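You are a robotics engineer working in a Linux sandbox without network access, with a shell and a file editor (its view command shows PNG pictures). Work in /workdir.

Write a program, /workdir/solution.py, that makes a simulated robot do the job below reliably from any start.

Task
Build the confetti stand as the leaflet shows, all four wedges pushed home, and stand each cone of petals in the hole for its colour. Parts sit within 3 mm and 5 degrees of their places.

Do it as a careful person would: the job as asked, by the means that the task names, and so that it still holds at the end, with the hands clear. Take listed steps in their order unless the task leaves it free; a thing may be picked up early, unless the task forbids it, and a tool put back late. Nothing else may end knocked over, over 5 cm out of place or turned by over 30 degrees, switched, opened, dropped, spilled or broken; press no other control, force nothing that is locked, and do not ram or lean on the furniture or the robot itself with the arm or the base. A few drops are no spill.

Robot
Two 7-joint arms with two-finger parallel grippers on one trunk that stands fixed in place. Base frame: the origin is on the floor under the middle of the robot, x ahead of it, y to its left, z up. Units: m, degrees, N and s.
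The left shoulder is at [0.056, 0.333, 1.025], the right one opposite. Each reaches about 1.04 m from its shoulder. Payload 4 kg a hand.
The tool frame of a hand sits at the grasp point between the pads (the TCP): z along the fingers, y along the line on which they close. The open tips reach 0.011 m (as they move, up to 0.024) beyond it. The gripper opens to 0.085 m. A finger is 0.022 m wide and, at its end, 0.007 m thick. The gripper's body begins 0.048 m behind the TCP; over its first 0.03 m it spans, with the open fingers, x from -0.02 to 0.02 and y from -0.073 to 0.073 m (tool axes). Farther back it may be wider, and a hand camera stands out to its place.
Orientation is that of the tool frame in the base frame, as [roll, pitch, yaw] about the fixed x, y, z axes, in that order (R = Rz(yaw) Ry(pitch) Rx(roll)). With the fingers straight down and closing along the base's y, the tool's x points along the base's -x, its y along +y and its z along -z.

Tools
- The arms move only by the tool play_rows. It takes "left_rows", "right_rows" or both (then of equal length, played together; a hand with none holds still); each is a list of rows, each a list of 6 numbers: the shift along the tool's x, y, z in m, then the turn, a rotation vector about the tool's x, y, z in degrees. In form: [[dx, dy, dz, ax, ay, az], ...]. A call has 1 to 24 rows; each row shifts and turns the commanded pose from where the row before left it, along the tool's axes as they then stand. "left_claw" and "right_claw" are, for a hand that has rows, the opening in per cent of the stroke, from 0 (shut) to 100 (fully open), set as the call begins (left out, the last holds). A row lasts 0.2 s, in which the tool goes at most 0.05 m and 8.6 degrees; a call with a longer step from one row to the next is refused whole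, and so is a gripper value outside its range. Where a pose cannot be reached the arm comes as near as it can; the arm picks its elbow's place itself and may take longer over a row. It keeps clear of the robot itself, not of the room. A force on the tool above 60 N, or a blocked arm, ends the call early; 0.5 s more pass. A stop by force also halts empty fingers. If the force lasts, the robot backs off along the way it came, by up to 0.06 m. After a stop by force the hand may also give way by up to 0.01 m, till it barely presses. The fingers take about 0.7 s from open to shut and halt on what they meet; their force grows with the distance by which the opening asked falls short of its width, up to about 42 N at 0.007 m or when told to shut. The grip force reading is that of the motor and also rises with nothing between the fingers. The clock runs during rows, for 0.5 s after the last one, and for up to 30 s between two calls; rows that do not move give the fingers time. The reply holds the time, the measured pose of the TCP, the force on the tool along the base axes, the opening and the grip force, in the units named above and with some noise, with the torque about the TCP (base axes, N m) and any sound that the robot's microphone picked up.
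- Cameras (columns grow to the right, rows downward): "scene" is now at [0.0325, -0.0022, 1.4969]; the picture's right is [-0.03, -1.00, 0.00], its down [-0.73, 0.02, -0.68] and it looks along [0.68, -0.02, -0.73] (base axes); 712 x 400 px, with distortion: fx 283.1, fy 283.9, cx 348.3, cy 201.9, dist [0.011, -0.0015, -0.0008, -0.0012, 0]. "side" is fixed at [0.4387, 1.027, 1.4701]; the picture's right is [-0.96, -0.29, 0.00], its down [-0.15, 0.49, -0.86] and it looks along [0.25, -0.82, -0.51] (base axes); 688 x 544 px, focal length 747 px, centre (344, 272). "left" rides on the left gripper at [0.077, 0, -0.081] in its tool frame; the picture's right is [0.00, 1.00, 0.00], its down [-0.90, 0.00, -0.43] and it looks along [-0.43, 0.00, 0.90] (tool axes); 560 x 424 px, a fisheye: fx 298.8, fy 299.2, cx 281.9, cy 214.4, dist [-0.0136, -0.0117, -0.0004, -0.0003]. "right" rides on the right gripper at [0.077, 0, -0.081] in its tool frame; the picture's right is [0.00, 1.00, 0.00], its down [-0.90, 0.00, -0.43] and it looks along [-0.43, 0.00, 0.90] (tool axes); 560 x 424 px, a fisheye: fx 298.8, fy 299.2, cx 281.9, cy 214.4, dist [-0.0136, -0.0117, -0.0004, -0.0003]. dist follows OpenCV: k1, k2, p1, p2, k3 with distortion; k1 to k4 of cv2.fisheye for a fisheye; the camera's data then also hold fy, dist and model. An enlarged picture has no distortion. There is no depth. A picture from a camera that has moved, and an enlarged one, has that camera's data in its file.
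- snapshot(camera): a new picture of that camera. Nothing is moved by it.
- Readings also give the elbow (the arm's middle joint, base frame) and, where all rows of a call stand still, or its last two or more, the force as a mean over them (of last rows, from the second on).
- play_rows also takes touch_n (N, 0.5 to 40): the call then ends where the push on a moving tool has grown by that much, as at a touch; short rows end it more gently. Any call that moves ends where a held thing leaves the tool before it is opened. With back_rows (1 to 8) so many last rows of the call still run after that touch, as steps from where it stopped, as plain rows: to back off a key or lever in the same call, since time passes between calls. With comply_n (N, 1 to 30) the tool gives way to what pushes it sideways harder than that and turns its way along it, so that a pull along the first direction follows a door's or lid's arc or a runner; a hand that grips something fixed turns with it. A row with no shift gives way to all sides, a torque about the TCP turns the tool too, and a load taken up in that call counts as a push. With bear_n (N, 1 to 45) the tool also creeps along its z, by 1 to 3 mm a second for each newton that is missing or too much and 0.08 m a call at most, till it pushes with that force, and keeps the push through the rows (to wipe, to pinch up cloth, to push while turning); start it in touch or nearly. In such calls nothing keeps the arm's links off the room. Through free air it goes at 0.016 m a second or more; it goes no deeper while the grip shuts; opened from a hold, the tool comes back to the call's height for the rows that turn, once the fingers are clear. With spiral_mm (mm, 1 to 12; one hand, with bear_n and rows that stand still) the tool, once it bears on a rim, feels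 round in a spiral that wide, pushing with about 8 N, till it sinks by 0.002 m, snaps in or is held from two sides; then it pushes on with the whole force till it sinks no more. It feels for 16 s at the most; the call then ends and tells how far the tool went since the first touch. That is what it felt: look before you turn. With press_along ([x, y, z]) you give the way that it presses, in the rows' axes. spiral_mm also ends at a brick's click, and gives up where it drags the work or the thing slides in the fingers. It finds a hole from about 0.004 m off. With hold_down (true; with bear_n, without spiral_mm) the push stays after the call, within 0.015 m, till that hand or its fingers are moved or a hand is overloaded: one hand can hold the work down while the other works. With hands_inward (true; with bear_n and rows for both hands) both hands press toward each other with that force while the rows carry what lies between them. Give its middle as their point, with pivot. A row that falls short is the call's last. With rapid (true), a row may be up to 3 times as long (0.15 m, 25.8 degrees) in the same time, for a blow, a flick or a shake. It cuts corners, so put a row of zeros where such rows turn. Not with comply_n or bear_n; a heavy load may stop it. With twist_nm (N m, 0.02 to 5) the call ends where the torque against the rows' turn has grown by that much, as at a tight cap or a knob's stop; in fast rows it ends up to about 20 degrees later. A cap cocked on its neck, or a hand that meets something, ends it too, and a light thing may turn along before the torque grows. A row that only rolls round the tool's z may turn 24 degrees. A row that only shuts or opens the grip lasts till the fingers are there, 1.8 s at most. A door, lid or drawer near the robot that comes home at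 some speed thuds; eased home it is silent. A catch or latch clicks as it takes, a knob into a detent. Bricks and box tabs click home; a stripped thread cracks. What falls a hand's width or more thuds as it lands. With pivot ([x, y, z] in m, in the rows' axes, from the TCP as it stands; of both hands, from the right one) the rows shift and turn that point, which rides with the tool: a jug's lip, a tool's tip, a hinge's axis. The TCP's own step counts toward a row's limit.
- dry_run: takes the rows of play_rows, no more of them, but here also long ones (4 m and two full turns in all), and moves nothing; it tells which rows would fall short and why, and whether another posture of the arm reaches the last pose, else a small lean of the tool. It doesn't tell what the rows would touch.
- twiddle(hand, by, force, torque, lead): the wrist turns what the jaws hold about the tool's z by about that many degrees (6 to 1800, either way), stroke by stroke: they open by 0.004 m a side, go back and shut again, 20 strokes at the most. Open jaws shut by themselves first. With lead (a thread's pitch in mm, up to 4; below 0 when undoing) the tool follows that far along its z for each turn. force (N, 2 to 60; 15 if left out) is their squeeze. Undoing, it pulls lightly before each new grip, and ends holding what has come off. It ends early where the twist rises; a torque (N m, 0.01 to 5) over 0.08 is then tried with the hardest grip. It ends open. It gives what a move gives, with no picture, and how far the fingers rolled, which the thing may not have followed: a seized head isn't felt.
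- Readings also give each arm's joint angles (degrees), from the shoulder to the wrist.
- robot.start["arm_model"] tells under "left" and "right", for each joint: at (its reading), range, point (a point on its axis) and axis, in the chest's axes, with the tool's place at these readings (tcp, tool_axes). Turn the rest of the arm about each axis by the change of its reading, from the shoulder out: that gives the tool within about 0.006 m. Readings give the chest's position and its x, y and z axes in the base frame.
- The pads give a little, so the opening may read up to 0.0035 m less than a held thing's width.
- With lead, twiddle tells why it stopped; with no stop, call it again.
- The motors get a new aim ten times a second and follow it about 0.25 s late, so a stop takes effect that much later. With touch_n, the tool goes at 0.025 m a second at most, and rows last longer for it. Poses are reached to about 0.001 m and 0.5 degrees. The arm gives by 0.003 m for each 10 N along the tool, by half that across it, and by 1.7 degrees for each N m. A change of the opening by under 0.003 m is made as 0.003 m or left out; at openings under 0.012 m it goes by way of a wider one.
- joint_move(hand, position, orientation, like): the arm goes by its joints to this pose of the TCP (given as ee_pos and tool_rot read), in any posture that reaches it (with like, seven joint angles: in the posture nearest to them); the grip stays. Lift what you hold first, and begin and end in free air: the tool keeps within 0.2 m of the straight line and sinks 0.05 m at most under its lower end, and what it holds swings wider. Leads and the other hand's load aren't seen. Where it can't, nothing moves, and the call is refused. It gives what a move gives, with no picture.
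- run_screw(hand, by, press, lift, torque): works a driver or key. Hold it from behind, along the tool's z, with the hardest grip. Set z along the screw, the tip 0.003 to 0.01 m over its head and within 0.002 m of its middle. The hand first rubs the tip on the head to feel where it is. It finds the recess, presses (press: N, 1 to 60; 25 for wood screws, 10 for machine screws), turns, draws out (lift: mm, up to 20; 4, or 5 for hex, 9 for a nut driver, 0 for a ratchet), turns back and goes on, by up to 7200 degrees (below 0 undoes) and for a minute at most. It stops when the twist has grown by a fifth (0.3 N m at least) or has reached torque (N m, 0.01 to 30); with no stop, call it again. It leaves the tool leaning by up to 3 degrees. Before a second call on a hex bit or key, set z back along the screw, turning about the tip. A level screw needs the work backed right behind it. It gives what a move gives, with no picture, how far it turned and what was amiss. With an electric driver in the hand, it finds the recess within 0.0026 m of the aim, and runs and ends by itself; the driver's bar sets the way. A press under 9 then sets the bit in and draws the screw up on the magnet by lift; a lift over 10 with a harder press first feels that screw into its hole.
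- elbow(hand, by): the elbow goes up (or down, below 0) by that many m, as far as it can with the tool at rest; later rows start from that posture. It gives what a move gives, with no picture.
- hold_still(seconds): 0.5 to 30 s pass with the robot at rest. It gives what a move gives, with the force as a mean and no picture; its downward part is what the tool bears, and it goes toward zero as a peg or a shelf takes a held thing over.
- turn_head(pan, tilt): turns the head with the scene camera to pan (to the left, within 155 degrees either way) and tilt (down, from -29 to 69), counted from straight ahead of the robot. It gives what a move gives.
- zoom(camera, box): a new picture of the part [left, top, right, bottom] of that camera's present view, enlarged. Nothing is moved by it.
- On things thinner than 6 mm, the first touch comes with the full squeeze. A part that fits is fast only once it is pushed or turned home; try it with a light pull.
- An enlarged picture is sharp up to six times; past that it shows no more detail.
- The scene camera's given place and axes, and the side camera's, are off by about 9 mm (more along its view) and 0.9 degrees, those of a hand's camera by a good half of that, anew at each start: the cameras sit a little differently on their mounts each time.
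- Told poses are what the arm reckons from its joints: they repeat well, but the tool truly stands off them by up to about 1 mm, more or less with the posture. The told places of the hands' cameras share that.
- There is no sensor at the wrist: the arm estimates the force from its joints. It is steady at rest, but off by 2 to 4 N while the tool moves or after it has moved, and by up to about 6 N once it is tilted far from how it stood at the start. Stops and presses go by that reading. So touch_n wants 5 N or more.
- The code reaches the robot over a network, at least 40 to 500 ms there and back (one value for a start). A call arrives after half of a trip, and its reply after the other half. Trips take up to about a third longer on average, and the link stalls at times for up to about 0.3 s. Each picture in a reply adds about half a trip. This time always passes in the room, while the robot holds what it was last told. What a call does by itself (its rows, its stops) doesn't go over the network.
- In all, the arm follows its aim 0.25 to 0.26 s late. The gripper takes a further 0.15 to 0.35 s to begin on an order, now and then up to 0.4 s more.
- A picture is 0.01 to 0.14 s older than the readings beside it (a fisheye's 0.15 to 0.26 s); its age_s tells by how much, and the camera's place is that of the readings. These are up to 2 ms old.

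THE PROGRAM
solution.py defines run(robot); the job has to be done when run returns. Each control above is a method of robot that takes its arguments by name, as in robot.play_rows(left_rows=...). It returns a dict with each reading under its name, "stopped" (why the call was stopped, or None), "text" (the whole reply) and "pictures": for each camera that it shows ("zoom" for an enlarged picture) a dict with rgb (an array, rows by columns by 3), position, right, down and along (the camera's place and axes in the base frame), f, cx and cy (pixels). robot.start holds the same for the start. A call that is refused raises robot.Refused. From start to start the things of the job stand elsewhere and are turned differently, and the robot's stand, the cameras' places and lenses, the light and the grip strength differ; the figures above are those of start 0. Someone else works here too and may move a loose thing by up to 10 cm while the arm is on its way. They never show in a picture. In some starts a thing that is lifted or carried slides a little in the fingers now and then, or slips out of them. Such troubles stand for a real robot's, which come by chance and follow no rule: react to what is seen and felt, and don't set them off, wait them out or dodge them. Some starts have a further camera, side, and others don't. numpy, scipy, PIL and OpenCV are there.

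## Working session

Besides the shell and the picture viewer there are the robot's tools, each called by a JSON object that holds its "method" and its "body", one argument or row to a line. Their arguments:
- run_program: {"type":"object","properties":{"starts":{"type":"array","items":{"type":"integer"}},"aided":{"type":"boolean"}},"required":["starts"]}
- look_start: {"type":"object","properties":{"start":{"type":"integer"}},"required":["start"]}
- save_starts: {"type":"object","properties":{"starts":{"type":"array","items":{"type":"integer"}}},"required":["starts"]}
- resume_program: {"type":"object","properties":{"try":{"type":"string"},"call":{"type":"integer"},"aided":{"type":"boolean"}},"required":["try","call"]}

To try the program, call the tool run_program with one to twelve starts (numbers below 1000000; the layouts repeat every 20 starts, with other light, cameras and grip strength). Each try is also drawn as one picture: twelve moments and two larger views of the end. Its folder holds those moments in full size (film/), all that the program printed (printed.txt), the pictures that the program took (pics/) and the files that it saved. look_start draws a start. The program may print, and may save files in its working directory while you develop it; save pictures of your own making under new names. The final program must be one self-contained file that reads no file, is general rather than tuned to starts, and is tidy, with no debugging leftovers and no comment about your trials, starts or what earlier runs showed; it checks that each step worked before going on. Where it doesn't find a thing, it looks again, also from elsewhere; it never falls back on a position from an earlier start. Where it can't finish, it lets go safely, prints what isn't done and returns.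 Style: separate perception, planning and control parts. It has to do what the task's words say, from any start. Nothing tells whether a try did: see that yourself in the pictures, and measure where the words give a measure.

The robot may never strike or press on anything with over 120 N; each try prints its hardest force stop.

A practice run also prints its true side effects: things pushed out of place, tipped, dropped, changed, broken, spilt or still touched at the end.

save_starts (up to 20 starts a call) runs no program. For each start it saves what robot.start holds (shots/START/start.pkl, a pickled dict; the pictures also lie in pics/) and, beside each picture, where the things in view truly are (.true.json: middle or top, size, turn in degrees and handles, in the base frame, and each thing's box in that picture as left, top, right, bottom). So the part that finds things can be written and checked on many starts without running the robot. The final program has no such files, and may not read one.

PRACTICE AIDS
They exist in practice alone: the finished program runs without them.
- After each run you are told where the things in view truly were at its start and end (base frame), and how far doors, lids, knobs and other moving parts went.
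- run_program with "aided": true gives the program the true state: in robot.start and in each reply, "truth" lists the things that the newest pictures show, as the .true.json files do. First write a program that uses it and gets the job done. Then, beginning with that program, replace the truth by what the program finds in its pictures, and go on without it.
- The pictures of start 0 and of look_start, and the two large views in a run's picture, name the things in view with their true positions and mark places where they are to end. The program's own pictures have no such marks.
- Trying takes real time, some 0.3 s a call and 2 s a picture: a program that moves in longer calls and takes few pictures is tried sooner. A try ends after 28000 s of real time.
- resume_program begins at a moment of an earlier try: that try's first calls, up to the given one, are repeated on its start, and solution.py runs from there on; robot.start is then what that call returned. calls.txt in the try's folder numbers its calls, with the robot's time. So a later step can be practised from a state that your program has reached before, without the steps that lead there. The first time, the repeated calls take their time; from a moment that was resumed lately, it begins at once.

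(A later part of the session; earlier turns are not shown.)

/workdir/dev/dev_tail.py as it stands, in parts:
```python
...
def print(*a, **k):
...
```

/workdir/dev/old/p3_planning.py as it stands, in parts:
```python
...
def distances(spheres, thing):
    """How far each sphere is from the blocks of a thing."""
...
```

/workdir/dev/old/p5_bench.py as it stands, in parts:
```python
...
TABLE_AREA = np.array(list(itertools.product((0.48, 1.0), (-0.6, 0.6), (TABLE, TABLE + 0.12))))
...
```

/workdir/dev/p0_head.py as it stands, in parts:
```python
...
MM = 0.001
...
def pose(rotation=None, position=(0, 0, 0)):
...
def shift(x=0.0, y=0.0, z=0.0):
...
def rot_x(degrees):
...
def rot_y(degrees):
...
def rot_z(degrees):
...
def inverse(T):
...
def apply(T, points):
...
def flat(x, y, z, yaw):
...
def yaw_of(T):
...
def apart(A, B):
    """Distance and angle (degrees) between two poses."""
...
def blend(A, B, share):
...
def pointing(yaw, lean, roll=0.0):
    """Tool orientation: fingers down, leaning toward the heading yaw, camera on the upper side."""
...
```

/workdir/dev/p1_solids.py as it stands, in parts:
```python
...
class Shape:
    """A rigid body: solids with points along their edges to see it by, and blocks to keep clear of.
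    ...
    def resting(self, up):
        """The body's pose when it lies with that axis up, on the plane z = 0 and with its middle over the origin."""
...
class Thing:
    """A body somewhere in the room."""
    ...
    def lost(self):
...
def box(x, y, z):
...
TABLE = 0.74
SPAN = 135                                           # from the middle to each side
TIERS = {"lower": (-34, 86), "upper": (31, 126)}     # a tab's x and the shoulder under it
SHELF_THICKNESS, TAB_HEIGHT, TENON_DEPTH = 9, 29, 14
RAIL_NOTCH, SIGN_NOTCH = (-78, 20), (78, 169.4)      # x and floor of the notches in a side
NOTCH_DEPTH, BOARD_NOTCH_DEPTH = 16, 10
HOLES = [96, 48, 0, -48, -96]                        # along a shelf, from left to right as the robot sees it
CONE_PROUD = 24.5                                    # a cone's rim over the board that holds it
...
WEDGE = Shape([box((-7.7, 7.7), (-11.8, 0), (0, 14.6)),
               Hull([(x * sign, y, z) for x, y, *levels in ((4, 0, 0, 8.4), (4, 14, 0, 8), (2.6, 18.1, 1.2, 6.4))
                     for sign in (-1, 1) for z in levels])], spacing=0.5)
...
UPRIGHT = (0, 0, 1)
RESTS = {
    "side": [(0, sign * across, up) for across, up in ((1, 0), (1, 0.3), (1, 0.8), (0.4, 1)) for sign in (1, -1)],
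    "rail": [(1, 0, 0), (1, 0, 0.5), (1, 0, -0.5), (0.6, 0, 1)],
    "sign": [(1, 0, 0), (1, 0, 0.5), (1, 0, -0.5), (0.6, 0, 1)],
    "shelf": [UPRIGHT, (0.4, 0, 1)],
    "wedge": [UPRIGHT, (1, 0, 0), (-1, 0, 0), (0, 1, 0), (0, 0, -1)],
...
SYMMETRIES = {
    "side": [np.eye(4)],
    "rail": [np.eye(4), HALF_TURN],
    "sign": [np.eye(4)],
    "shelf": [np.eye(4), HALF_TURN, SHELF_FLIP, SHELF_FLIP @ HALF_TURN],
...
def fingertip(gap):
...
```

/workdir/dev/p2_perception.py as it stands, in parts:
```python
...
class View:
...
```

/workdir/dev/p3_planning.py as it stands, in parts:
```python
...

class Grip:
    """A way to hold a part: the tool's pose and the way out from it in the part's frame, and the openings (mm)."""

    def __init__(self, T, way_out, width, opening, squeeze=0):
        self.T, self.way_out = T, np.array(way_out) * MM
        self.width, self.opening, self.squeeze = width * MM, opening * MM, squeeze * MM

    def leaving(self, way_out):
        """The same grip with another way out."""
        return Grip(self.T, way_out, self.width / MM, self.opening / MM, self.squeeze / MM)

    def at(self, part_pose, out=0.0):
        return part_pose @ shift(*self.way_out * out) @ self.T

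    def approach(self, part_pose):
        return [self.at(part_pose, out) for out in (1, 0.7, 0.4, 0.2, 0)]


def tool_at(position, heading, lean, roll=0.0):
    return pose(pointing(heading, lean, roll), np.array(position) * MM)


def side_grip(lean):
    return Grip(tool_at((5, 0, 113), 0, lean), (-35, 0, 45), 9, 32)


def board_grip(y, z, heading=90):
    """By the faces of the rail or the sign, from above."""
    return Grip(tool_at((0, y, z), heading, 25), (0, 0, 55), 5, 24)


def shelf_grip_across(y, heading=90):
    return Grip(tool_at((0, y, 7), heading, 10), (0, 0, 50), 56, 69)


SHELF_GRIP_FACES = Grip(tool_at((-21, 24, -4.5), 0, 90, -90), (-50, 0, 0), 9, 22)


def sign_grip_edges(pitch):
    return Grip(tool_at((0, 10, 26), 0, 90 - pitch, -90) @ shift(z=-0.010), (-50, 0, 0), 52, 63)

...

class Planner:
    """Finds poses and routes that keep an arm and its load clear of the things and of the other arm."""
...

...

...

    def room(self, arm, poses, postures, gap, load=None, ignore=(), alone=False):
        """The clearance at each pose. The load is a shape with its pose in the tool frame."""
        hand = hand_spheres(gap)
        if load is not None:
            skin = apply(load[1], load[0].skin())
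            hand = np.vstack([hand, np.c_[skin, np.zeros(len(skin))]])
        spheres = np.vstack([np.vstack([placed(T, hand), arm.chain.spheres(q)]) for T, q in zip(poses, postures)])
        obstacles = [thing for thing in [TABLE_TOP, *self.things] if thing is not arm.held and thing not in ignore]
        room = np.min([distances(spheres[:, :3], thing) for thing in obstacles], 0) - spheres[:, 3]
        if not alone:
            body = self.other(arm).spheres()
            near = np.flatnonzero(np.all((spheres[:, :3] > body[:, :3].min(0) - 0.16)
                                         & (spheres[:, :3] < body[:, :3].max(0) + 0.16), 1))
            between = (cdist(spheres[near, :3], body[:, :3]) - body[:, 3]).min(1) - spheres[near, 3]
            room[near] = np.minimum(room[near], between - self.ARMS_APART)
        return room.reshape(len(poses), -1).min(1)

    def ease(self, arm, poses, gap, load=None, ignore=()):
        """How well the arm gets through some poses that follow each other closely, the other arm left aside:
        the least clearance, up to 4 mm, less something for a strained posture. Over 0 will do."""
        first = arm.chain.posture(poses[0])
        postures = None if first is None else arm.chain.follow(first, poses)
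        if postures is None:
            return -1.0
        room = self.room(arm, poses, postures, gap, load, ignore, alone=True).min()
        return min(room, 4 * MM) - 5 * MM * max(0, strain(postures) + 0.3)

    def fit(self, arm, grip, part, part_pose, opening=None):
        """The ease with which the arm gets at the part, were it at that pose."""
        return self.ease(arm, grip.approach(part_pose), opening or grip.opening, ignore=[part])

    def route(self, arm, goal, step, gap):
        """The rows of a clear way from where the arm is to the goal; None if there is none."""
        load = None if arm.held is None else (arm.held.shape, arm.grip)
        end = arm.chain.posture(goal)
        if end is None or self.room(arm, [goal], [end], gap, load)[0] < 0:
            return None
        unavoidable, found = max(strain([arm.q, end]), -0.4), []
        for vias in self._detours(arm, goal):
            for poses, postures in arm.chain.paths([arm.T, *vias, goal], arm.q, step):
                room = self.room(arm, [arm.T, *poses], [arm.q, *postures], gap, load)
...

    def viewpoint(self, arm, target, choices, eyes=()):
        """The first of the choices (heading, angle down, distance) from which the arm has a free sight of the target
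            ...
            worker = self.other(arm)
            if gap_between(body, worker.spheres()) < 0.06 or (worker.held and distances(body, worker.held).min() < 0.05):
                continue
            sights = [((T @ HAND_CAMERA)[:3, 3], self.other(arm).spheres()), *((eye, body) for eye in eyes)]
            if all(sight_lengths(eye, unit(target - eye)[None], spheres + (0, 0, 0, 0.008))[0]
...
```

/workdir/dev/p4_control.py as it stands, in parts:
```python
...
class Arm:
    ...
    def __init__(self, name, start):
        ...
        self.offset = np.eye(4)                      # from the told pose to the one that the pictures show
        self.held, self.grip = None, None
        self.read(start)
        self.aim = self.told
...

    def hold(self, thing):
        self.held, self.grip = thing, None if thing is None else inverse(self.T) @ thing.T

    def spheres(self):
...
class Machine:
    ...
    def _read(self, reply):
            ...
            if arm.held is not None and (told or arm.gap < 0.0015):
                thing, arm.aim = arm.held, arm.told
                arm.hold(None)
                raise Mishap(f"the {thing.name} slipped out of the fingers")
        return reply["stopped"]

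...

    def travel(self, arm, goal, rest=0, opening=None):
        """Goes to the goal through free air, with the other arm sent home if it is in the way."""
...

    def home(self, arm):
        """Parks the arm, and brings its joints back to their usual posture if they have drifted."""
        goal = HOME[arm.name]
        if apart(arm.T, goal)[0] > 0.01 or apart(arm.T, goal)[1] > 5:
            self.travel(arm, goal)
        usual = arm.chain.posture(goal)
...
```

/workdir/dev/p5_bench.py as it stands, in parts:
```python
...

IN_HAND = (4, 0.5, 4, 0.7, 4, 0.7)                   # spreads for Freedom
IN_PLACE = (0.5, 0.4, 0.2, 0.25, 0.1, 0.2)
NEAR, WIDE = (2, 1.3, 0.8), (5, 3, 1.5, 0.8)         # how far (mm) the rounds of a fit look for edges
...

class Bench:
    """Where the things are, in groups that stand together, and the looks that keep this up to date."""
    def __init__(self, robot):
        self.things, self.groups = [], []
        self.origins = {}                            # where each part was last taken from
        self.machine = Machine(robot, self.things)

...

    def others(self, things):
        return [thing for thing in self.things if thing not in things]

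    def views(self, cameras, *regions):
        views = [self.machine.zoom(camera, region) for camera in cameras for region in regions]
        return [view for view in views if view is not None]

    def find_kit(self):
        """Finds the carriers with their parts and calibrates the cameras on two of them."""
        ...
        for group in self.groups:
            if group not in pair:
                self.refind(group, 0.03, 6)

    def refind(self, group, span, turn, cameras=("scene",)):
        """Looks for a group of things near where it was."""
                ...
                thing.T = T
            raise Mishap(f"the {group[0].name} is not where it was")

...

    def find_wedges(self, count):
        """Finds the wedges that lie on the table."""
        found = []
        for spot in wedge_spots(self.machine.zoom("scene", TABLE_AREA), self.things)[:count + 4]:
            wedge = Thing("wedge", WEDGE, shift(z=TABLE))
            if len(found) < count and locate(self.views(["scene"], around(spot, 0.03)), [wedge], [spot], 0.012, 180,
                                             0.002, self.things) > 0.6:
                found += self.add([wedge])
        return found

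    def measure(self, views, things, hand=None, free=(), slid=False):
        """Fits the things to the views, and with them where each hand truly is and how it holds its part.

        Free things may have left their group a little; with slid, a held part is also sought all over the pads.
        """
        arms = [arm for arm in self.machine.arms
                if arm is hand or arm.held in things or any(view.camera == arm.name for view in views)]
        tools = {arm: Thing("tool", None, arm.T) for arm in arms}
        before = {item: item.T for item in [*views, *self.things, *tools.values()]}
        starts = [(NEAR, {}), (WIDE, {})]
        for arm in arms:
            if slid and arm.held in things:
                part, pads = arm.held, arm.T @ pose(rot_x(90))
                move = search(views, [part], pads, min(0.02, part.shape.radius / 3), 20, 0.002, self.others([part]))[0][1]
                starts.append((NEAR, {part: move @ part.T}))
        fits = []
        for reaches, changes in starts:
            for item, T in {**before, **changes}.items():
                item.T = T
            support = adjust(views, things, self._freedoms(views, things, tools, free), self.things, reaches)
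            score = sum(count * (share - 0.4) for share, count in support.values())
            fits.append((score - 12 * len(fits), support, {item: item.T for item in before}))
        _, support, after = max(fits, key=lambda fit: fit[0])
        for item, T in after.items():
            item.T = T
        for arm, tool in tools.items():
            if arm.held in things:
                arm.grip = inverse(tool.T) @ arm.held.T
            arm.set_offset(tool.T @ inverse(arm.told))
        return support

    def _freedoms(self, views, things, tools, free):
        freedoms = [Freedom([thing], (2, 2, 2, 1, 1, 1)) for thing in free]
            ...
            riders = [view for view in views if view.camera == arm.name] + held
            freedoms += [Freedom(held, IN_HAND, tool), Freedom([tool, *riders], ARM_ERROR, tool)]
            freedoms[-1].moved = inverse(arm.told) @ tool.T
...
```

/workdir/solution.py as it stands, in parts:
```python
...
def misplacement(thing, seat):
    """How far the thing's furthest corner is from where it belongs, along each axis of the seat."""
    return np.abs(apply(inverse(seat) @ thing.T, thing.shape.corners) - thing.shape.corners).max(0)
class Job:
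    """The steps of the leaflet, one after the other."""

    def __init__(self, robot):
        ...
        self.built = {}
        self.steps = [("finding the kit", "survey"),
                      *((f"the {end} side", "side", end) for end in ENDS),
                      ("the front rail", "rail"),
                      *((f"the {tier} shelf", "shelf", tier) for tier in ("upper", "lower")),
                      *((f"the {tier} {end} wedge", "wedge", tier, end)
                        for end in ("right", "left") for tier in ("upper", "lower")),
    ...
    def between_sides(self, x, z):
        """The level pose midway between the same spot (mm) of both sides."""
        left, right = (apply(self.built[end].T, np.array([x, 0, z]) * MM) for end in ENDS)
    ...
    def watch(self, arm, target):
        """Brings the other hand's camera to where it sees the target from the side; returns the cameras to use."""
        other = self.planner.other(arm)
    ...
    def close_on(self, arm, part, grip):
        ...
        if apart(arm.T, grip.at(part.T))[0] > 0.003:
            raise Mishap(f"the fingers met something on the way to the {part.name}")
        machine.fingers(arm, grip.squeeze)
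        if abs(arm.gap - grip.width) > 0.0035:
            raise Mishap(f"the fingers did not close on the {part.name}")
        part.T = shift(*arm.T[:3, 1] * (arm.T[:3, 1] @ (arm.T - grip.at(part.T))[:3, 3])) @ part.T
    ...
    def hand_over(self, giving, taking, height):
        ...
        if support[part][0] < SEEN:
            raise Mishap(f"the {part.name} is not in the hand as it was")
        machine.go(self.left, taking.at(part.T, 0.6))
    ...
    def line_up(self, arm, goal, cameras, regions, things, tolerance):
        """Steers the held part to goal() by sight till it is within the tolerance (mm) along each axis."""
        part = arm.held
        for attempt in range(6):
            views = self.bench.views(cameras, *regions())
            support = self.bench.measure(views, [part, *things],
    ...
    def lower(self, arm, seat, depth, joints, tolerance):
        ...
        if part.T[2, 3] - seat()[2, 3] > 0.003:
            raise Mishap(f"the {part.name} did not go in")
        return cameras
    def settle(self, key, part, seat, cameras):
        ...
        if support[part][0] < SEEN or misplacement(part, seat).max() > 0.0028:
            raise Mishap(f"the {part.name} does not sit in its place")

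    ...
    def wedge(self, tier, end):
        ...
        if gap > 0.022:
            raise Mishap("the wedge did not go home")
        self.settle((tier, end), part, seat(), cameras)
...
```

```bash
cd /workdir/dev && python3 - <<'EOF'
s=open('p3_planning.py').read()
a=s.index('class Grip:'); b=s.index('class Planner:')
s=s[:a]+'''class Grip:
    """A way to hold a part: the tool's pose and the way out from it in the part's frame, and the openings (mm)."""

    def __init__(self, T, way_out, width, opening, squeeze=0):
        self.T, self.way_out = T, np.array(way_out) * MM
        self.width, self.opening, self.squeeze = width * MM, opening * MM, squeeze * MM

    def _like(self, T, way_out):
        return Grip(T, way_out / MM, self.width / MM, self.opening / MM, self.squeeze / MM)

    def leaving(self, way_out):
        return self._like(self.T, np.array(way_out) * MM)

    def turned(self, turn):
        return self._like(turn @ self.T, turn[:3, :3] @ self.way_out)

    def mirrored(self):
        """The grip as the other hand would take it."""
        mirror = np.diag([1.0, -1.0, 1.0, 1.0])
        return self._like(mirror @ self.T @ mirror, self.way_out * (1, -1, 1))

    def at(self, part_pose, out=0.0):
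        return part_pose @ shift(*self.way_out * out) @ self.T

    def approach(self, part_pose):
        return [self.at(part_pose, out) for out in (1, 0.7, 0.4, 0.2, 0)]


def tool_at(position, heading, lean, roll=0.0):
    return pose(pointing(heading, lean, roll), np.array(position) * MM)


def tip_grip(tip, width, opening, way_out=(0, 0, 35)):
    """The grip with the middle between the fingers' ends at that pose."""
    return Grip(tip @ shift(z=-fingertip(width * MM)), way_out, width, opening)


def edge_grips(spots, width, across, normal, thickness):
    """Grips for a plate that lies flat: by two opposite edges, from either face, the tips just short of the other."""
    grips = []
    for spot, face, roll in itertools.product(spots, (1, -1), (1, -1)):
        y, z = roll * np.array(across), face * np.array(normal)
        tip = pose(np.c_[np.cross(y, z), y, z], (spot + z * (thickness / 2 - 1)) * MM)
        grips.append(tip_grip(tip, width, width + 13, -45 * z))
    return grips


def side_grip(lean):
    return Grip(tool_at((5, 0, 113), 0, lean), (-35, 0, 45), 9, 32)


def board_grip(y, z, heading=90):
    """By the faces of the rail or the sign, from above."""
    return Grip(tool_at((0, y, z), heading, 25), (0, 0, 55), 5, 24)


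def shelf_grip(y, heading=90):
    """By the long edges, from above."""
    return Grip(tool_at((0, y, 7), heading, 10), (0, 0, 50), 56, 69)


def wedge_grip(heading, lean, y=-5.9, width=12, opening=23):
    """By the head's back and front, with one fingertip just over the shank."""
    return tip_grip(tool_at((0, y, 8.7 + 4 * np.tan(np.radians(lean))), heading, lean), width, opening)


def wedge_grips_from_above(up):
    """By two free faces of the head, for a wedge that lies with that axis up."""
    level = WEDGE.resting(up)
    head = apply(level, np.array([0, -5.9, 7.3]) * MM) / MM
    for heading, lean in itertools.product((0, 90, 180, 270), (0, 15)):
        tip = inverse(level) @ tool_at((*head[:2], 3 + 11 * np.sin(np.radians(lean))), heading, lean)
        if abs(tip[1, 1]) < 0.5:
            yield tip_grip(tip, np.abs(tip[:3, 1]) @ (15.4, 0, 14.6), 26, 35 * np.array(up))


def wedge_grips_to_tip(up):
    """The axis that is up once a wedge has been tipped from that one toward upright, and grips that can do it."""
    if up[0]:
        after, tip, width = UPRIGHT, tool_at((2.3 * up[0], -5.9, 10.4), 90 + 90 * up[0], 45), 12
    elif up[1]:
        after, tip, width = UPRIGHT, tool_at((0, -2.5, 7), -90, 45), 15.4
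    else:
        after, tip, width = (0, 1, 0), tool_at((0, -4.8, 5.3), -90, 135), 15.4
    return after, [tip_grip(tip @ pose(rot_z(roll)), width, width + 9, 35 * np.array(up)) for roll in (0, 180)]


def cone_grip(heading, lean):
    """By the rim, closing only as far as the paper bears."""
    return Grip(tool_at((0, 0, 0), heading, lean) @ shift(z=-0.008), (0, 0, 50), 41.5, 53, 40.8)


class Handling:
    """How a kind of plate is fitted.

    It goes in with the given hand and grip, or their mirror image; the spare grips only pick it up to hand it over.
    Its seat takes it for the depth at the joints, and it is lined up to the tolerance (all mm, in its frame).
    """

    def __init__(self, hand, grip, spares, depth, joints, tolerance):
        self.uses = [(hand, grip), ("left" if hand == "right" else "right", grip.mirrored())]
        self.spares, self.depth, self.joints, self.tolerance = spares, depth * MM, np.array(joints) * MM, tolerance


def board_spares(height):
    return [board_grip(y, z, heading) for y, z, heading in itertools.product((-85, 85), [height], (90, -90))] \\
        + edge_grips([(0, y, height / 2) for y in (-85, 85, -45, 45)], height, (0, 0, 1), (1, 0, 0), 5)


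HANDLING = {
    "side": Handling("right", side_grip(50),
                     edge_grips([(78.1, 0, 152), (31, 0, 141), (-34, 0, 101)], 24, (1, 0, 0), (0, 1, 0), 9)
                     + [Grip(tool_at((78, 0, 175), heading, lean), (0, 0, 50), 9, 28)
                        for lean in (0, 30) for heading in (0, 180)],
                     TENON_DEPTH, [(0, 0, -5)], (1.5, 1.5, 2.5)),
    "rail": Handling("right", board_grip(-10, 40), board_spares(30), 26, [(0, -SPAN, 0), (0, SPAN, 0)], (1.3, 1.2, 2.5)),
    "shelf": Handling("left", Grip(tool_at((-21, 24, -4.5), 0, 90, -90), (-50, 0, 0), 9, 22),
                      [shelf_grip(y, heading) for y in (-80, 80) for heading in (90, -90)]
                      + edge_grips([(0, y, -4.5) for y in (-72, 72)], 56, (1, 0, 0), (0, 0, 1), 9),
                      TAB_HEIGHT, [(0, -SPAN, -9), (0, SPAN, -9)], (1.5, 0.5, 2)),
    "sign": Handling("left", Grip(tool_at((0, 10, 26), 0, 82, -90) @ shift(z=-0.010), (-50, 0, 0), 52, 63),
                     board_spares(52), 25.6, [(0, -SPAN, 0), (0, SPAN, 0)], (1.3, 1.2, 2.5)),
}

# Where the middle of a part may be when it changes hands, and how it may be turned there, the least turned first.
MEETING_SPOTS = [(0.67, 0, 0.967), (0.58, 0, 1.0)]
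MEETING_TURNS = sorted((rot_z(yaw) @ rot_y(pitch) @ rot_x(roll) for yaw in range(-135, 181, 45)
                        for pitch in (0, -45, 45) for roll in (0, -45, 45, -90, 90)), key=lambda turn: -np.trace(turn))


'''+s[b:]
a=s.index('    def room(self'); b=s.index('    def viewpoint')
s=s[:a]+'''    def room(self, arm, poses, postures, gap, load=None, ignore=(), alone=False):
        """The clearance at each pose. The load is a shape with its pose in the tool frame."""
        hand = hand_spheres(gap)
        if load is not None:
            skin = apply(load[1], load[0].skin())
            hand = np.vstack([hand, np.c_[skin, np.zeros(len(skin))]])
        spheres = np.vstack([np.vstack([placed(T, hand), arm.chain.spheres(q)]) for T, q in zip(poses, postures)])
        obstacles = [thing for thing in [TABLE_TOP, *self.things] if thing is not arm.held and thing not in ignore]
        room = np.min([distances(spheres[:, :3], thing) for thing in obstacles], 0) - spheres[:, 3]
        if not alone:
            body = self.other(arm).spheres()
            near = np.flatnonzero(np.all((spheres[:, :3] > body[:, :3].min(0) - 0.16)
                                         & (spheres[:, :3] < body[:, :3].max(0) + 0.16), 1))
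            between = (cdist(spheres[near, :3], body[:, :3]) - body[:, 3]).min(1) - spheres[near, 3]
            room[near] = np.minimum(room[near], between - self.ARMS_APART)
        return room.reshape(len(poses), -1).min(1)

    def ease(self, arm, poses, gap, ignore=()):
        """How well the arm gets through some poses that follow each other closely, the other arm left aside:
        the least clearance, up to 4 mm, less something for a strained posture. Over 0 will do."""
        first = arm.chain.posture(poses[0])
        postures = None if first is None else arm.chain.follow(first, poses)
        if postures is None:
            return -1.0
        room = self.room(arm, poses, postures, gap, None, ignore, alone=True).min()
        return min(room, 4 * MM) - 5 * MM * max(0, strain(postures) + 0.3)

    def fit(self, arm, grip, part, part_pose, opening=None):
        """The ease with which the arm gets at the part, were it at that pose."""
        if grip.at(part_pose)[2, 2] > 0.35:
            return -1.0
        return self.ease(arm, grip.approach(part_pose), opening or grip.opening, ignore=[part])

    def pick(self, parts, uses, seat):
        """The first of the uses (arm, grip) that can take one of the parts as it is, with that part and its pose.

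        Earlier parts are preferred, and poses that have to turn less on the way to the seat.
        """
        for arm, grip in uses:
            options = [(min(ease, 3 * MM) - 0.3 * MM * k - 5e-6 * apart(part.T @ turn, seat)[1], part, part.T @ turn)
                       for k, part in enumerate(parts) for turn in SYMMETRIES[part.name]
                       if (ease := self.fit(arm, grip, part, part.T @ turn)) > 0]
            if options:
                return arm, grip, *max(options, key=lambda option: option[0])[1:]
        return None

    def pick_to_pass(self, parts, uses, spares):
        """Like pick, for a grip from which the part can be handed over to one of the uses."""
        for least in (1.5 * MM, 0):
            for (taker, _), part in itertools.product(uses, parts):
                arm = self.other(taker)
                for grip in spares:
                    if self.fit(arm, grip, part, part.T) > least and any(self.meetings(arm, grip, part, uses)):
                        return arm, grip, part, part.T
        return None

    def meetings(self, giver, giving, part, uses):
        """Yields ways to pass a part to the other hand: its grip, the turn of the part's frame, and that frame's pose."""
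        taker = self.other(giver)

        def body(arm, grip, T):
            tool = grip.at(T)
            if tool[0, 2] < -0.35 or tool[1, 2] * np.sign(HOME[arm.name][1, 3]) > 0.5 or self.fit(arm, grip, part, T) <= 0:
                return None
            return np.vstack([placed(tool, hand_spheres(grip.opening)), arm.chain.spheres(arm.chain.posture(tool)),
                              placed(grip.at(T, 1), hand_spheres(grip.opening))])

        for rotation, spot in itertools.product(MEETING_TURNS, MEETING_SPOTS):
            T = pose(rotation, spot - rotation @ part.shape.middle)
            for taking in (grip for arm, grip in uses if arm is taker):
                receiving = body(taker, taking, T)
                for turn in SYMMETRIES[part.name] if receiving is not None else ():
                    passing = body(giver, giving.turned(inverse(turn)), T)
                    if passing is not None and gap_between(passing, receiving) > self.ARMS_APART + 2 * MM:
                        yield taking, turn, T

    def route(self, arm, goal, step, gap):
        """The rows of a clear way from where the arm is to the goal; None if there is none."""
        load = None if arm.held is None else (arm.held.shape, arm.grip)
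        end = arm.chain.posture(goal)
        if end is None or self.room(arm, [goal], [end], gap, load)[0] < 0:
            return None
        unavoidable, found = max(strain([arm.q, end]), -0.4), []
        for vias in self._detours(arm, goal):
            for poses, postures in arm.chain.paths([arm.T, *vias, goal], arm.q, step):
                if self._spills(arm, poses):
                    continue
                room = self.room(arm, [arm.T, *poses], [arm.q, *postures], gap, load)
                gone = np.cumsum([apart(a, b)[0] for a, b in zip([arm.T, *poses], poses)])
                wanted = np.minimum(room[0] + 0.1 * gone, max(room[-1], 2 * MM) + 0.1 * (gone[-1] - gone)) - 2 * MM
                if np.all(room[1:] >= np.minimum(wanted, self.MARGIN)):
                    excess = max(0, strain(postures) - unavoidable) \\
                        + max(0, strain(postures[-1:]) - max(strain([end]), -0.4))
                    found.append((excess + 0.01 * len(poses), poses))
                    if excess < 0.2:
                        return poses
            if len(found) > 5:
                break
        return min(found, key=lambda entry: entry[0])[1] if found else None

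    @staticmethod
    def _spills(arm, poses):
        """Whether a cone would lean further on the way than at its ends."""
        if arm.held is None or arm.held.name != "cone":
            return False
        upright = [(T @ arm.grip)[2, 2] for T in [arm.T, *poses]]
        return min(upright) < min(upright[0], upright[-1]) - 0.03

    def _detours(self, arm, goal):
        start = arm.T
        yield []
        for height in max(start[2, 3], goal[2, 3]) + np.array([0.0, 0.04, 0.09, 0.15]):
            for back, nearer in ((0, 0), (0.06, 0), (0, 0.09)):
                ends = [T @ shift(z=-back) for T in (start, goal)]
                over = [shift(-nearer * (T[0, 3] > 0.7), 0, max(0, height - T[2, 3])) @ T for T in ends]
                knots = [start, ends[0], *over, ends[1], goal]
                yield [b for a, b in zip(knots, knots[1:-1]) if apart(a, b)[0] > 2 * MM and apart(b, goal)[0] > 2 * MM]
        for attempt in range(80):
            ends = [pose(None, self.random.uniform((-0.1, -0.04, 0), (0, 0.04, 0.15))) @ T for T in (start, goal)]
            middle = blend(blend(start, goal, self.random.uniform(0.3, 0.7)), HOME[arm.name], self.random.uniform())
            yield [ends[0], middle, ends[1]] if attempt % 2 else ends

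'''+s[b:]
s=s.replace('''            if gap_between(body, worker.spheres()) < 0.06 or (worker.held and distances(body, worker.held).min() < 0.05):
                continue
            sights = [((T @ HAND_CAMERA)[:3, 3], self.other(arm).spheres()), *((eye, body) for eye in eyes)]''','''            if gap_between(body, worker.spheres()) < 0.06 \\
                    or (worker.held and (distances(body[:, :3], worker.held) - body[:, 3]).min() < 0.05):
                continue
            sights = [((T @ HAND_CAMERA)[:3, 3], worker.spheres()), *((eye, body) for eye in eyes)]''')
open('p3_planning.py','w').write(s)

# ---------- control ----------
s=open('p4_control.py').read()
s=s.replace('''        self.held, self.grip = None, None
        self.read(start)''','''        self.held, self.way, self.grip = None, None, None   # a thing, the Grip that took it, its pose in the tool frame
        self.read(start)''')
s=s.replace('''    def hold(self, thing):
        self.held, self.grip = thing, None if thing is None else inverse(self.T) @ thing.T
''','''    def hold(self, thing, way):
        self.held, self.way, self.grip = thing, way, inverse(self.T) @ thing.T

    def let_go(self):
        self.held, self.way, self.grip = None, None, None
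''')
s=s.replace('''                thing, arm.aim = arm.held, arm.told
                arm.hold(None)
''','''                thing, arm.aim = arm.held, arm.told
                thing.lost_at, thing.T = thing.middle, thing.origin
                arm.let_go()
''')
a=s.index('    def travel(self'); b=s.index('    def home(self')
s=s[:a]+'''    def reach(self, arm, goal, rest=0, opening=None):
        """Goes to the goal through free air. Returns False, without moving, if there is no way."""
        poses = self.planner.route(arm, goal, 0.044 if arm.held is None else 0.032, opening or arm.gap)
        if poses is not None:
            far = apart(arm.T, goal)[0] > 0.15
            self._arrive(arm, goal, self.play(arm, poses, rest, opening))
            if far:
                arm.set_offset(np.eye(4))
        return poses is not None

    def travel(self, arm, goal, rest=0, opening=None):
        """Goes to the goal through free air, with the other arm sent home if it is in the way."""
        if self.reach(arm, goal, rest, opening):
            return
        other = self.planner.other(arm)
        if other.held is not None or self.at_home(other) or not self.reach(other, HOME[other.name]) \\
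                or not self.reach(arm, goal, rest, opening):
            raise Mishap(f"no free way for the {arm.name} arm")

    def at_home(self, arm):
        distance, angle = apart(arm.T, HOME[arm.name])
        return distance < 0.01 and angle < 5

    def withdraw(self, arm):
        """Takes an empty hand back along its fingers, out of whatever it was doing."""
        if not self.at_home(arm):
            if arm.gap < 0.004:
                self.fingers(arm, 0.014)
            if self.planner.room(arm, [arm.T], [arm.q], arm.gap)[0] < 0.03:
                self.line(arm, arm.T @ shift(z=-0.06), 0.015)

    def stand_by(self, arm):
        """Takes a hand with its load toward its home without turning it, as far as there is a way."""
        for share in (0.8, 0.5):
            if self.reach(arm, pose(arm.T[:3, :3], blend(arm.T, HOME[arm.name], share)[:3, 3])):
                return

'''+s[b:]
s=s.replace('''        if apart(arm.T, goal)[0] > 0.01 or apart(arm.T, goal)[1] > 5:
            self.travel(arm, goal)''','''        if not self.at_home(arm):
            self.travel(arm, goal)''')
open('p4_control.py','w').write(s)

# ---------- bench ----------
s=open('p5_bench.py').read()
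s=s.replace('''IN_HAND = (4, 0.5, 4, 0.7, 4, 0.7)                   # spreads for Freedom
''','''SLIDING_IN_HAND = (4, 0.5, 4, 0.7, 4, 0.7)           # spreads for Freedom
FIRM_IN_HAND = (0.3, 0.15, 0.3, 0.15, 0.3, 0.15)
''')
s=s.replace("self._freedoms(views, things, tools, free)","self._freedoms(views, things, tools, free, slid)").replace("def _freedoms(self, views, things, tools, free):","def _freedoms(self, views, things, tools, free, slid):")
s=s.replace("freedoms += [Freedom(held, IN_HAND, tool), Freedom([tool, *riders], ARM_ERROR, tool)]","freedoms.append(Freedom(held, SLIDING_IN_HAND if slid else FIRM_IN_HAND, tool))\n            freedoms.append(Freedom([tool, *riders], ARM_ERROR, tool))")
s=s.replace('''        self.origins = {}                            # where each part was last taken from
''','')
s=s.replace('''    def others(self, things):
        return [thing for thing in self.things if thing not in things]
''','''    def others(self, things):
        return [thing for thing in self.things if thing not in things and not thing.lost]

    def present(self, thing):
        """The thing's group without those that are lost."""
        return [other for other in self.group_of(thing) if not other.lost]
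''')
s=s.replace('''    def find_kit(self):''','''    def hover(self, target, distance, downs=(80, 65, 50)):
        """Brings the camera of a free hand to where it sees the target. Returns a list with that camera, or without."""
        machine = self.machine
        for arm in machine.arms[::1 if target[1] > 0 else -1]:
            choices = [(heading, down, distance) for down in downs for heading in (0, -35, 35, -70, 70)]
            T = None if arm.held else machine.planner.viewpoint(arm, target, choices)
            if T is not None and machine.reach(arm, T, rest=3):
                return [arm.name]
        return []

    def find_kit(self):''')
s=s.replace('''            if group not in pair:
                self.refind(group, 0.03, 6)
''','''            if group not in pair and not self.refind(group, 0.03, 6):
                raise Mishap(f"the {group[0].name} is not where it was")
''')
a=s.index('    def refind(self'); b=s.index('    def measure(self')
s=s[:a]+'''    def find_wedges(self, count):
        """Finds the wedges that lie on the table; those that don't show count as lost."""
        spots = wedge_spots(self.machine.zoom("scene", TABLE_AREA), self.things)[:count + 4]
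        for _ in range(count):
            wedge = Thing("wedge", WEDGE, shift(z=TABLE))
            wedge.lost_at = np.array([0.6, -0.28, TABLE])
            while spots and wedge.lost:
                spot = spots.pop(0)
                if locate(self.views(["scene"], around(spot, 0.03)), [wedge], [spot], 0.012, 180, 0.002,
                          self.others([])) > 0.7:
                    wedge.lost_at = None
            self.add([wedge])

    def refind(self, group, span, turn, cameras=("scene",)):
        """Looks for a group of things near where it was, and returns whether it is seen."""
        known, before = [thing for thing in group if not thing.lost], [thing.T for thing in group]
        views = self.views(cameras, surroundings(known, span))
        staying = overall(adjust(views, known, [sliding(known, ON_TABLE)], self.others(known), NEAR)), known[0].T
        for view in views:
            view.explain(self.others(group))
        tolerance = np.clip(known[0].shape.radius / 15, 0.0025, 0.006)
        moved = locate(views, known, [known[0].middle], span, turn, tolerance, self.others(known)) - 0.02, known[0].T
        share, T = max(staying, moved, key=lambda fit: fit[0])
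        move = T @ inverse(before[group.index(known[0])]) if share > SEEN else np.eye(4)
        for thing, frame in zip(group, before):
            thing.T = move @ frame
        return share > SEEN

    def review(self):
        """Looks over all that no hand holds, follows what has been moved, and seeks what is lost."""
        held = [arm.held for arm in self.machine.arms]
        for group in [group for group in self.groups if group[0] not in held and not group[0].lost]:
            first = group[0]
            if first.name in RESTS:
                share, count = self.measure(self.views(["scene"], surroundings(group, 0.02)), group)[first]
                first.lost_at = first.middle if count > 100 and share < SEEN else None
            elif not self.refind(group, 0.12, 45) and len(group) > 1:
                self.refind(group, 0.12, 45, ["scene", *self.hover(first.middle, 0.4)])
        for thing in [thing for thing in self.things if thing.lost]:
            before = thing.T
            if not (self.seek_wedge(thing) if thing.name == "wedge" else self.seek(thing)):
                thing.T = before
                continue
            thing.lost_at = None
            if apart(before, thing.T)[0] > 2 * MM or apart(before, thing.T)[1] > 3:
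                self.regroup(thing)

    def seek(self, thing):
        """Looks for a plate or a cone in all the ways it may have come to lie, from the head and from above."""
        scenery, radius = self.others([thing]), thing.shape.radius
        spot = (thing.lost_at + thing.middle) / 2
        region = around(spot, radius + 0.12)
        region[:, 2] = np.clip(region[:, 2], TABLE, TABLE + 0.2)
        views = self.views(["scene"], region)
        cameras = self.hover(np.r_[spot[:2], TABLE + 0.04], 0.42)
        views += self.views(cameras, region)
        for view in views:
            view.explain(scenery)
        standing, tolerance = thing.T, min(0.006, radius / 18)
        if locate_fallen(views, thing, [standing], thing.middle, 0.02, 10, tolerance / 2, scenery, ANYHOW) < 0.6:
            lying = [flat(0, 0, TABLE + rise, yaw_of(standing)) @ thing.shape.resting(up)
                     for up in RESTS[thing.name] for rise in (0.002, 0.016)]
            if locate_fallen(views, thing, [standing, *lying], spot, 0.14, 180, tolerance, scenery, ANYHOW) < SEEN:
                return False
        views = self.views(["scene", *cameras], surroundings([thing], 0.01))
        adjust(views, [thing], [sliding([thing], ANYHOW)], scenery, NEAR)
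        return thing.name != "sign" or face_sign(views[::-1], thing, scenery)

    def seek_wedge(self, wedge):
        """Looks for a wedge by its colour, from the head and then from above, and checks how it lies from close by."""
        scenery, last = self.others([wedge]), wedge.T

        def lying(views, spot):
            starts = [shift(z=spot[2] - 0.007) @ WEDGE.resting(up) for up in RESTS["wedge"]]
            return locate_fallen(views, wedge, [*starts, last], spot, 0.012, 180, 0.002, scenery, ON_TABLE)

        for place in [None, wedge.lost_at[:2], *TABLE_SPOTS]:
            cameras = ["scene"] if place is None else self.hover(np.r_[place, TABLE], 0.4)
            for view in self.views(cameras, TABLE_AREA if place is None else around(np.r_[place, TABLE], 0.22)):
                for spot in wedge_spots(view, scenery)[:4]:
                    if place is None:
                        self.machine.clear_view()
                    region = around(spot, 0.03)
                    views = self.views(["scene"], region)
                    views += self.views(self.hover(spot, 0.22), region)
                    share, level = lying(views, spot), wedge.T
                    askew = overall(adjust(views, [wedge], [sliding([wedge], ANYHOW)], scenery, WIDE))
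                    if askew < share + 0.08:
                        wedge.T = level
                    if max(share, askew) > 0.55:
                        return True
        return False

'''+s[b:]
s=s.replace('''                    if place is None:
                        self.machine.clear_view()
''','')
s=s.replace('''class Bench:''','''def surroundings(things, margin):
    """Points that span the things with a level margin."""
    corners = np.vstack([thing.corners for thing in things])
    return np.vstack([corners + (x, y, 0) for x in (-margin, margin) for y in (-margin, margin)])


class Bench:''')
s=s.replace("self._freedoms(views, things, tools, free, slid), self.things, reaches)","self._freedoms(views, things, tools, free, slid), self.others([]), reaches)")
open('p5_bench.py','w').write(s)
EOF
cat > p6_job.py <<'EOF'


# ======================================================================================
# Handling parts
# ======================================================================================

ENDS = {"left": 1, "right": -1}


def misplacement(thing, seat):
    """How far the thing's furthest corner is from where it belongs, along each axis of the seat."""
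    return np.abs(apply(inverse(seat) @ thing.T, thing.shape.corners) - thing.shape.corners).max(0)


def lose(thing, how):
    thing.lost_at = thing.middle
    return Mishap(f"the {thing.name} {how}")


class Hands:
    """Takes, passes, steers and puts down parts, each checked by sight and touch."""

    def __init__(self, bench):
        self.bench, self.machine, self.planner = bench, bench.machine, bench.machine.planner

    def holder(self):
        return next((arm for arm in self.machine.arms if arm.held is not None), None)

    def watch(self, arm, target):
        """Brings the other hand's camera to where it sees the target from the side; returns the cameras to use."""
        other = self.planner.other(arm)
        sign = -ENDS[other.name]
        choices = [(sign * heading, down, distance, sign * roll) for distance in (0.26, 0.34, 0.42)
                   for down in (30, 45, 60) for heading in (80, 60, 95) for roll in (45, 20)]
        T = self.planner.viewpoint(other, target, choices, [self.machine.eye("scene")[:3, 3]])
        if T is not None and self.machine.reach(other, T, rest=2):
            return ["scene", arm.name, other.name]
        self.machine.home(other)
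        return ["scene", arm.name]

    def take(self, arm, part, grip, lift=0.032):
        bench, machine = self.bench, self.machine
        machine.home(self.planner.other(arm))
        machine.travel(arm, grip.at(part.T, 1), rest=3, opening=grip.opening)
        region = np.vstack([part.corners, around(part.middle, 0.025)])
        if bench.measure(bench.views(["scene", arm.name], region), bench.present(part), arm)[part][0] < SEEN:
            raise lose(part, "is not where it was")
        machine.go(arm, grip.at(part.T, 0.6))
        try:
            self.close_on(arm, part, grip)
        except Mishap:
            part.lost_at = part.middle
            raise
        bench.regroup(part)
        part.origin = part.T
        machine.go(arm, shift(z=lift) @ arm.T, 0.008)

    def close_on(self, arm, part, grip):
        machine = self.machine
        machine.feel(arm, grip.at(part.T), 0.005)
        if apart(arm.T, grip.at(part.T))[0] > 0.003:
            raise Mishap(f"the fingers met something on the way to the {part.name}")
        machine.fingers(arm, grip.squeeze)
        if abs(arm.gap - grip.width) > (0.0035 if grip.squeeze == 0 else 0.002):
            machine.fingers(arm, grip.opening)
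            raise Mishap(f"the fingers did not close on the {part.name}")
        part.T = shift(*arm.T[:3, 1] * (arm.T[:3, 1] @ (arm.T - grip.at(part.T))[:3, 3])) @ part.T
        arm.hold(part, grip)

    def release(self, arm, opening=None):
        part, grip = arm.held, arm.way
        arm.let_go()
        self.machine.fingers(arm, opening or grip.opening)
        self.machine.go(arm, shift(*part.T[:3, :3] @ grip.way_out) @ arm.T, 0.012)

    def check_load(self, arm, views, things=(), slid=True):
        """Measures how the arm holds its part, and where the things are that the part is to meet."""
        part = arm.held
        support = self.bench.measure(views, [part, *things], slid=slid)
        if support.pop(part)[0] < SEEN:
            raise Mishap(f"the {part.name} is not in the hand as it was")
        if things and overall(support) < SEEN:
            raise Mishap("the stand is not where it was")

    def fetch(self, parts, uses, seat, spares=(), lift=0.032):
        """Gets one of the parts into a hand with one of the uses (arm, grip), if need be by way of the other hand."""
        if self.holder() is None:
            choice = self.planner.pick(parts, uses, seat) or self.planner.pick_to_pass(parts, uses, spares)
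            if choice is None:
                raise Mishap("the hands can't get at the part" if parts else "the part is not to be seen")
            arm, grip, part, part.T = choice
            self.take(arm, part, grip, lift)
        arm = self.holder()
        if spares and (arm, arm.way) not in uses:
            self.hand_over(arm, uses)
        return self.holder()

    def hand_over(self, giver, uses):
        bench, machine, part, taker = self.bench, self.machine, giver.held, self.planner.other(giver)
        machine.home(taker)
        for taking, turn, meeting in itertools.islice(self.planner.meetings(giver, giver.way, part, uses), 6):
            if machine.reach(giver, meeting @ inverse(giver.grip @ turn), rest=2):
                break
        else:
            raise Mishap(f"the hands can't meet over the {part.name}")
        part.T = part.T @ turn
        giver.hold(part, giver.way.turned(inverse(turn)))
        self.check_load(giver, bench.views(["scene", giver.name], surroundings([part], 0.02)))
        machine.go(giver, meeting @ inverse(giver.grip))
        machine.travel(taker, taking.at(part.T, 1), rest=3, opening=taking.opening)
        self.check_load(giver, bench.views(["scene", "left", "right"], part.corners))
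        machine.go(taker, taking.at(part.T, 0.6))
        self.close_on(taker, part, taking)
        self.release(giver)
        machine.home(giver)

    def line_up(self, arm, goal, cameras, spots, size, things, tolerance):
        """Steers the held part to goal() by sight till it is within the tolerance (mm) along each axis.

        The cameras look at the spots of the part, both where they are and where they are to be.
        """
        part = arm.held
        for attempt in range(5):
            regions = [np.vstack([around(apply(T, spot), size) for T in (part.T, goal())]) for spot in spots]
            self.check_load(arm, self.bench.views(cameras, *regions), things, slid=attempt == 0)
            if np.all(misplacement(part, goal()) < np.array(tolerance) * MM):
                return
            self.machine.go(arm, goal() @ inverse(arm.grip), 0.006, rest=2)

    def lower(self, arm, seat, stand):
        """Lowers the held plate into its seat, and returns the cameras that see it there."""
        machine, part = self.machine, arm.held
        handling = HANDLING[part.name]

        def over(height, aside=0.0):
            return shift(z=handling.depth + height) @ seat() @ shift(y=aside)

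        machine.travel(arm, over(0.032) @ inverse(arm.grip), rest=2)
        cameras = self.watch(arm, apply(over(0.008), handling.joints[0 if arm.name == "left" else -1]))
        for aside in (0, 0.7 * MM, -0.7 * MM):
            self.line_up(arm, lambda: over(0.004), cameras, handling.joints, 0.045, stand, handling.tolerance)
            machine.go(arm, over(0.002, aside) @ inverse(arm.grip), 0.003)
            machine.feel(arm, over(-handling.depth - 0.001, aside) @ inverse(arm.grip), 0.003)
            if part.T[2, 3] - seat()[2, 3] < 0.0035:
                return cameras
            machine.go(arm, shift(z=over(0.010)[2, 3] - part.T[2, 3]) @ arm.T, 0.005, rest=2)
        raise Mishap(f"the {part.name} did not go in")

    def set_down(self, arm, spot):
        """Lays the held part down at that pose."""
        part = arm.held
        self.machine.travel(arm, shift(z=0.1 if part.name == "cone" else 0.025) @ spot @ inverse(arm.grip))
        self.machine.feel(arm, shift(z=0.0015) @ spot @ inverse(arm.grip), 0.004, 8)
        self.release(arm)
        part.T = spot

    def put_back(self, arm):
        """Lays the held part where it came from; where the hand can't, it lowers it till it rests on something."""
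        part, carrier = arm.held, self.bench.named("carrier")[0]
        if self.planner.fit(arm, arm.way, part, part.origin) > -MM:
            return self.set_down(arm, part.origin)
        self.machine.reach(arm, shift(*(carrier.middle - part.middle)[:2]) @ arm.T)
        self.machine.feel(arm, shift(z=TABLE - part.corners[:, 2].min()) @ arm.T, 0.005, 8)
        self.release(arm)
        part.lost_at = part.middle

    def wedge_for(self, arm, grip, wedges):
        """One of the wedges that the arm can take with that grip. If there is none, one is laid out for it."""
        def handy(part, T, up):
            if up == UPRIGHT:
                return self.planner.fit(arm, grip, part, T)
            return max(self.planner.fit(self.machine.right, tipper, part, T) for tipper in wedge_grips_to_tip(up)[1])

        for _ in range(5):
            wedges = sorted((part for part in wedges if part.up in RESTS["wedge"]),
                            key=lambda part: RESTS["wedge"].index(part.up))
            eases = [handy(part, part.T, UPRIGHT) if part.up == UPRIGHT else -1 for part in wedges]
            if max(eases, default=0) > 1.5 * MM:
                return wedges[np.argmax(eases)]
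            move = next(filter(None, (self._wedge_move(part, wedges, handy) for part in wedges)), None)
            if move is None:
                break
            mover, part, taking, putting, spot = move
            self.take(mover, part, taking)
            mover.way = putting
            self.set_down(mover, spot)
        raise Mishap("the hands can't get at a wedge" if wedges else "no wedge is to be seen")

    def _wedge_move(self, part, wedges, handy):
        """An arm, grips and a spot on the empty carrier that leave the wedge nearer to upright, or handier."""
        planner, carrier = self.planner, self.bench.named("carrier")[0]
        others = [wedge.middle for wedge in wedges if wedge is not part]
        spots = [carrier.T @ shift(0.015, y, 0.006) for y in (-0.02, 0.05, -0.07)]
        spot = next((T for T in spots if all(np.linalg.norm(T[:3, 3] - other) > 0.06 for other in others)), spots[0])
        ways = [wedge_grips_to_tip(part.up)] * (part.up != UPRIGHT) + [(part.up, list(wedge_grips_from_above(part.up)))]
        for up, grips in ways:
            lying = [spot @ pose(rot_z(yaw)) @ WEDGE.resting(up) for yaw in range(0, 360, 30)]
            lying = [(ease, T) for T in lying if (ease := handy(part, T, up)) > 0]
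            for arm in self.machine.arms[::-1]:
                moves = []
                for grip in grips:
                    if (taking := planner.fit(arm, grip, part, part.T)) > 0:
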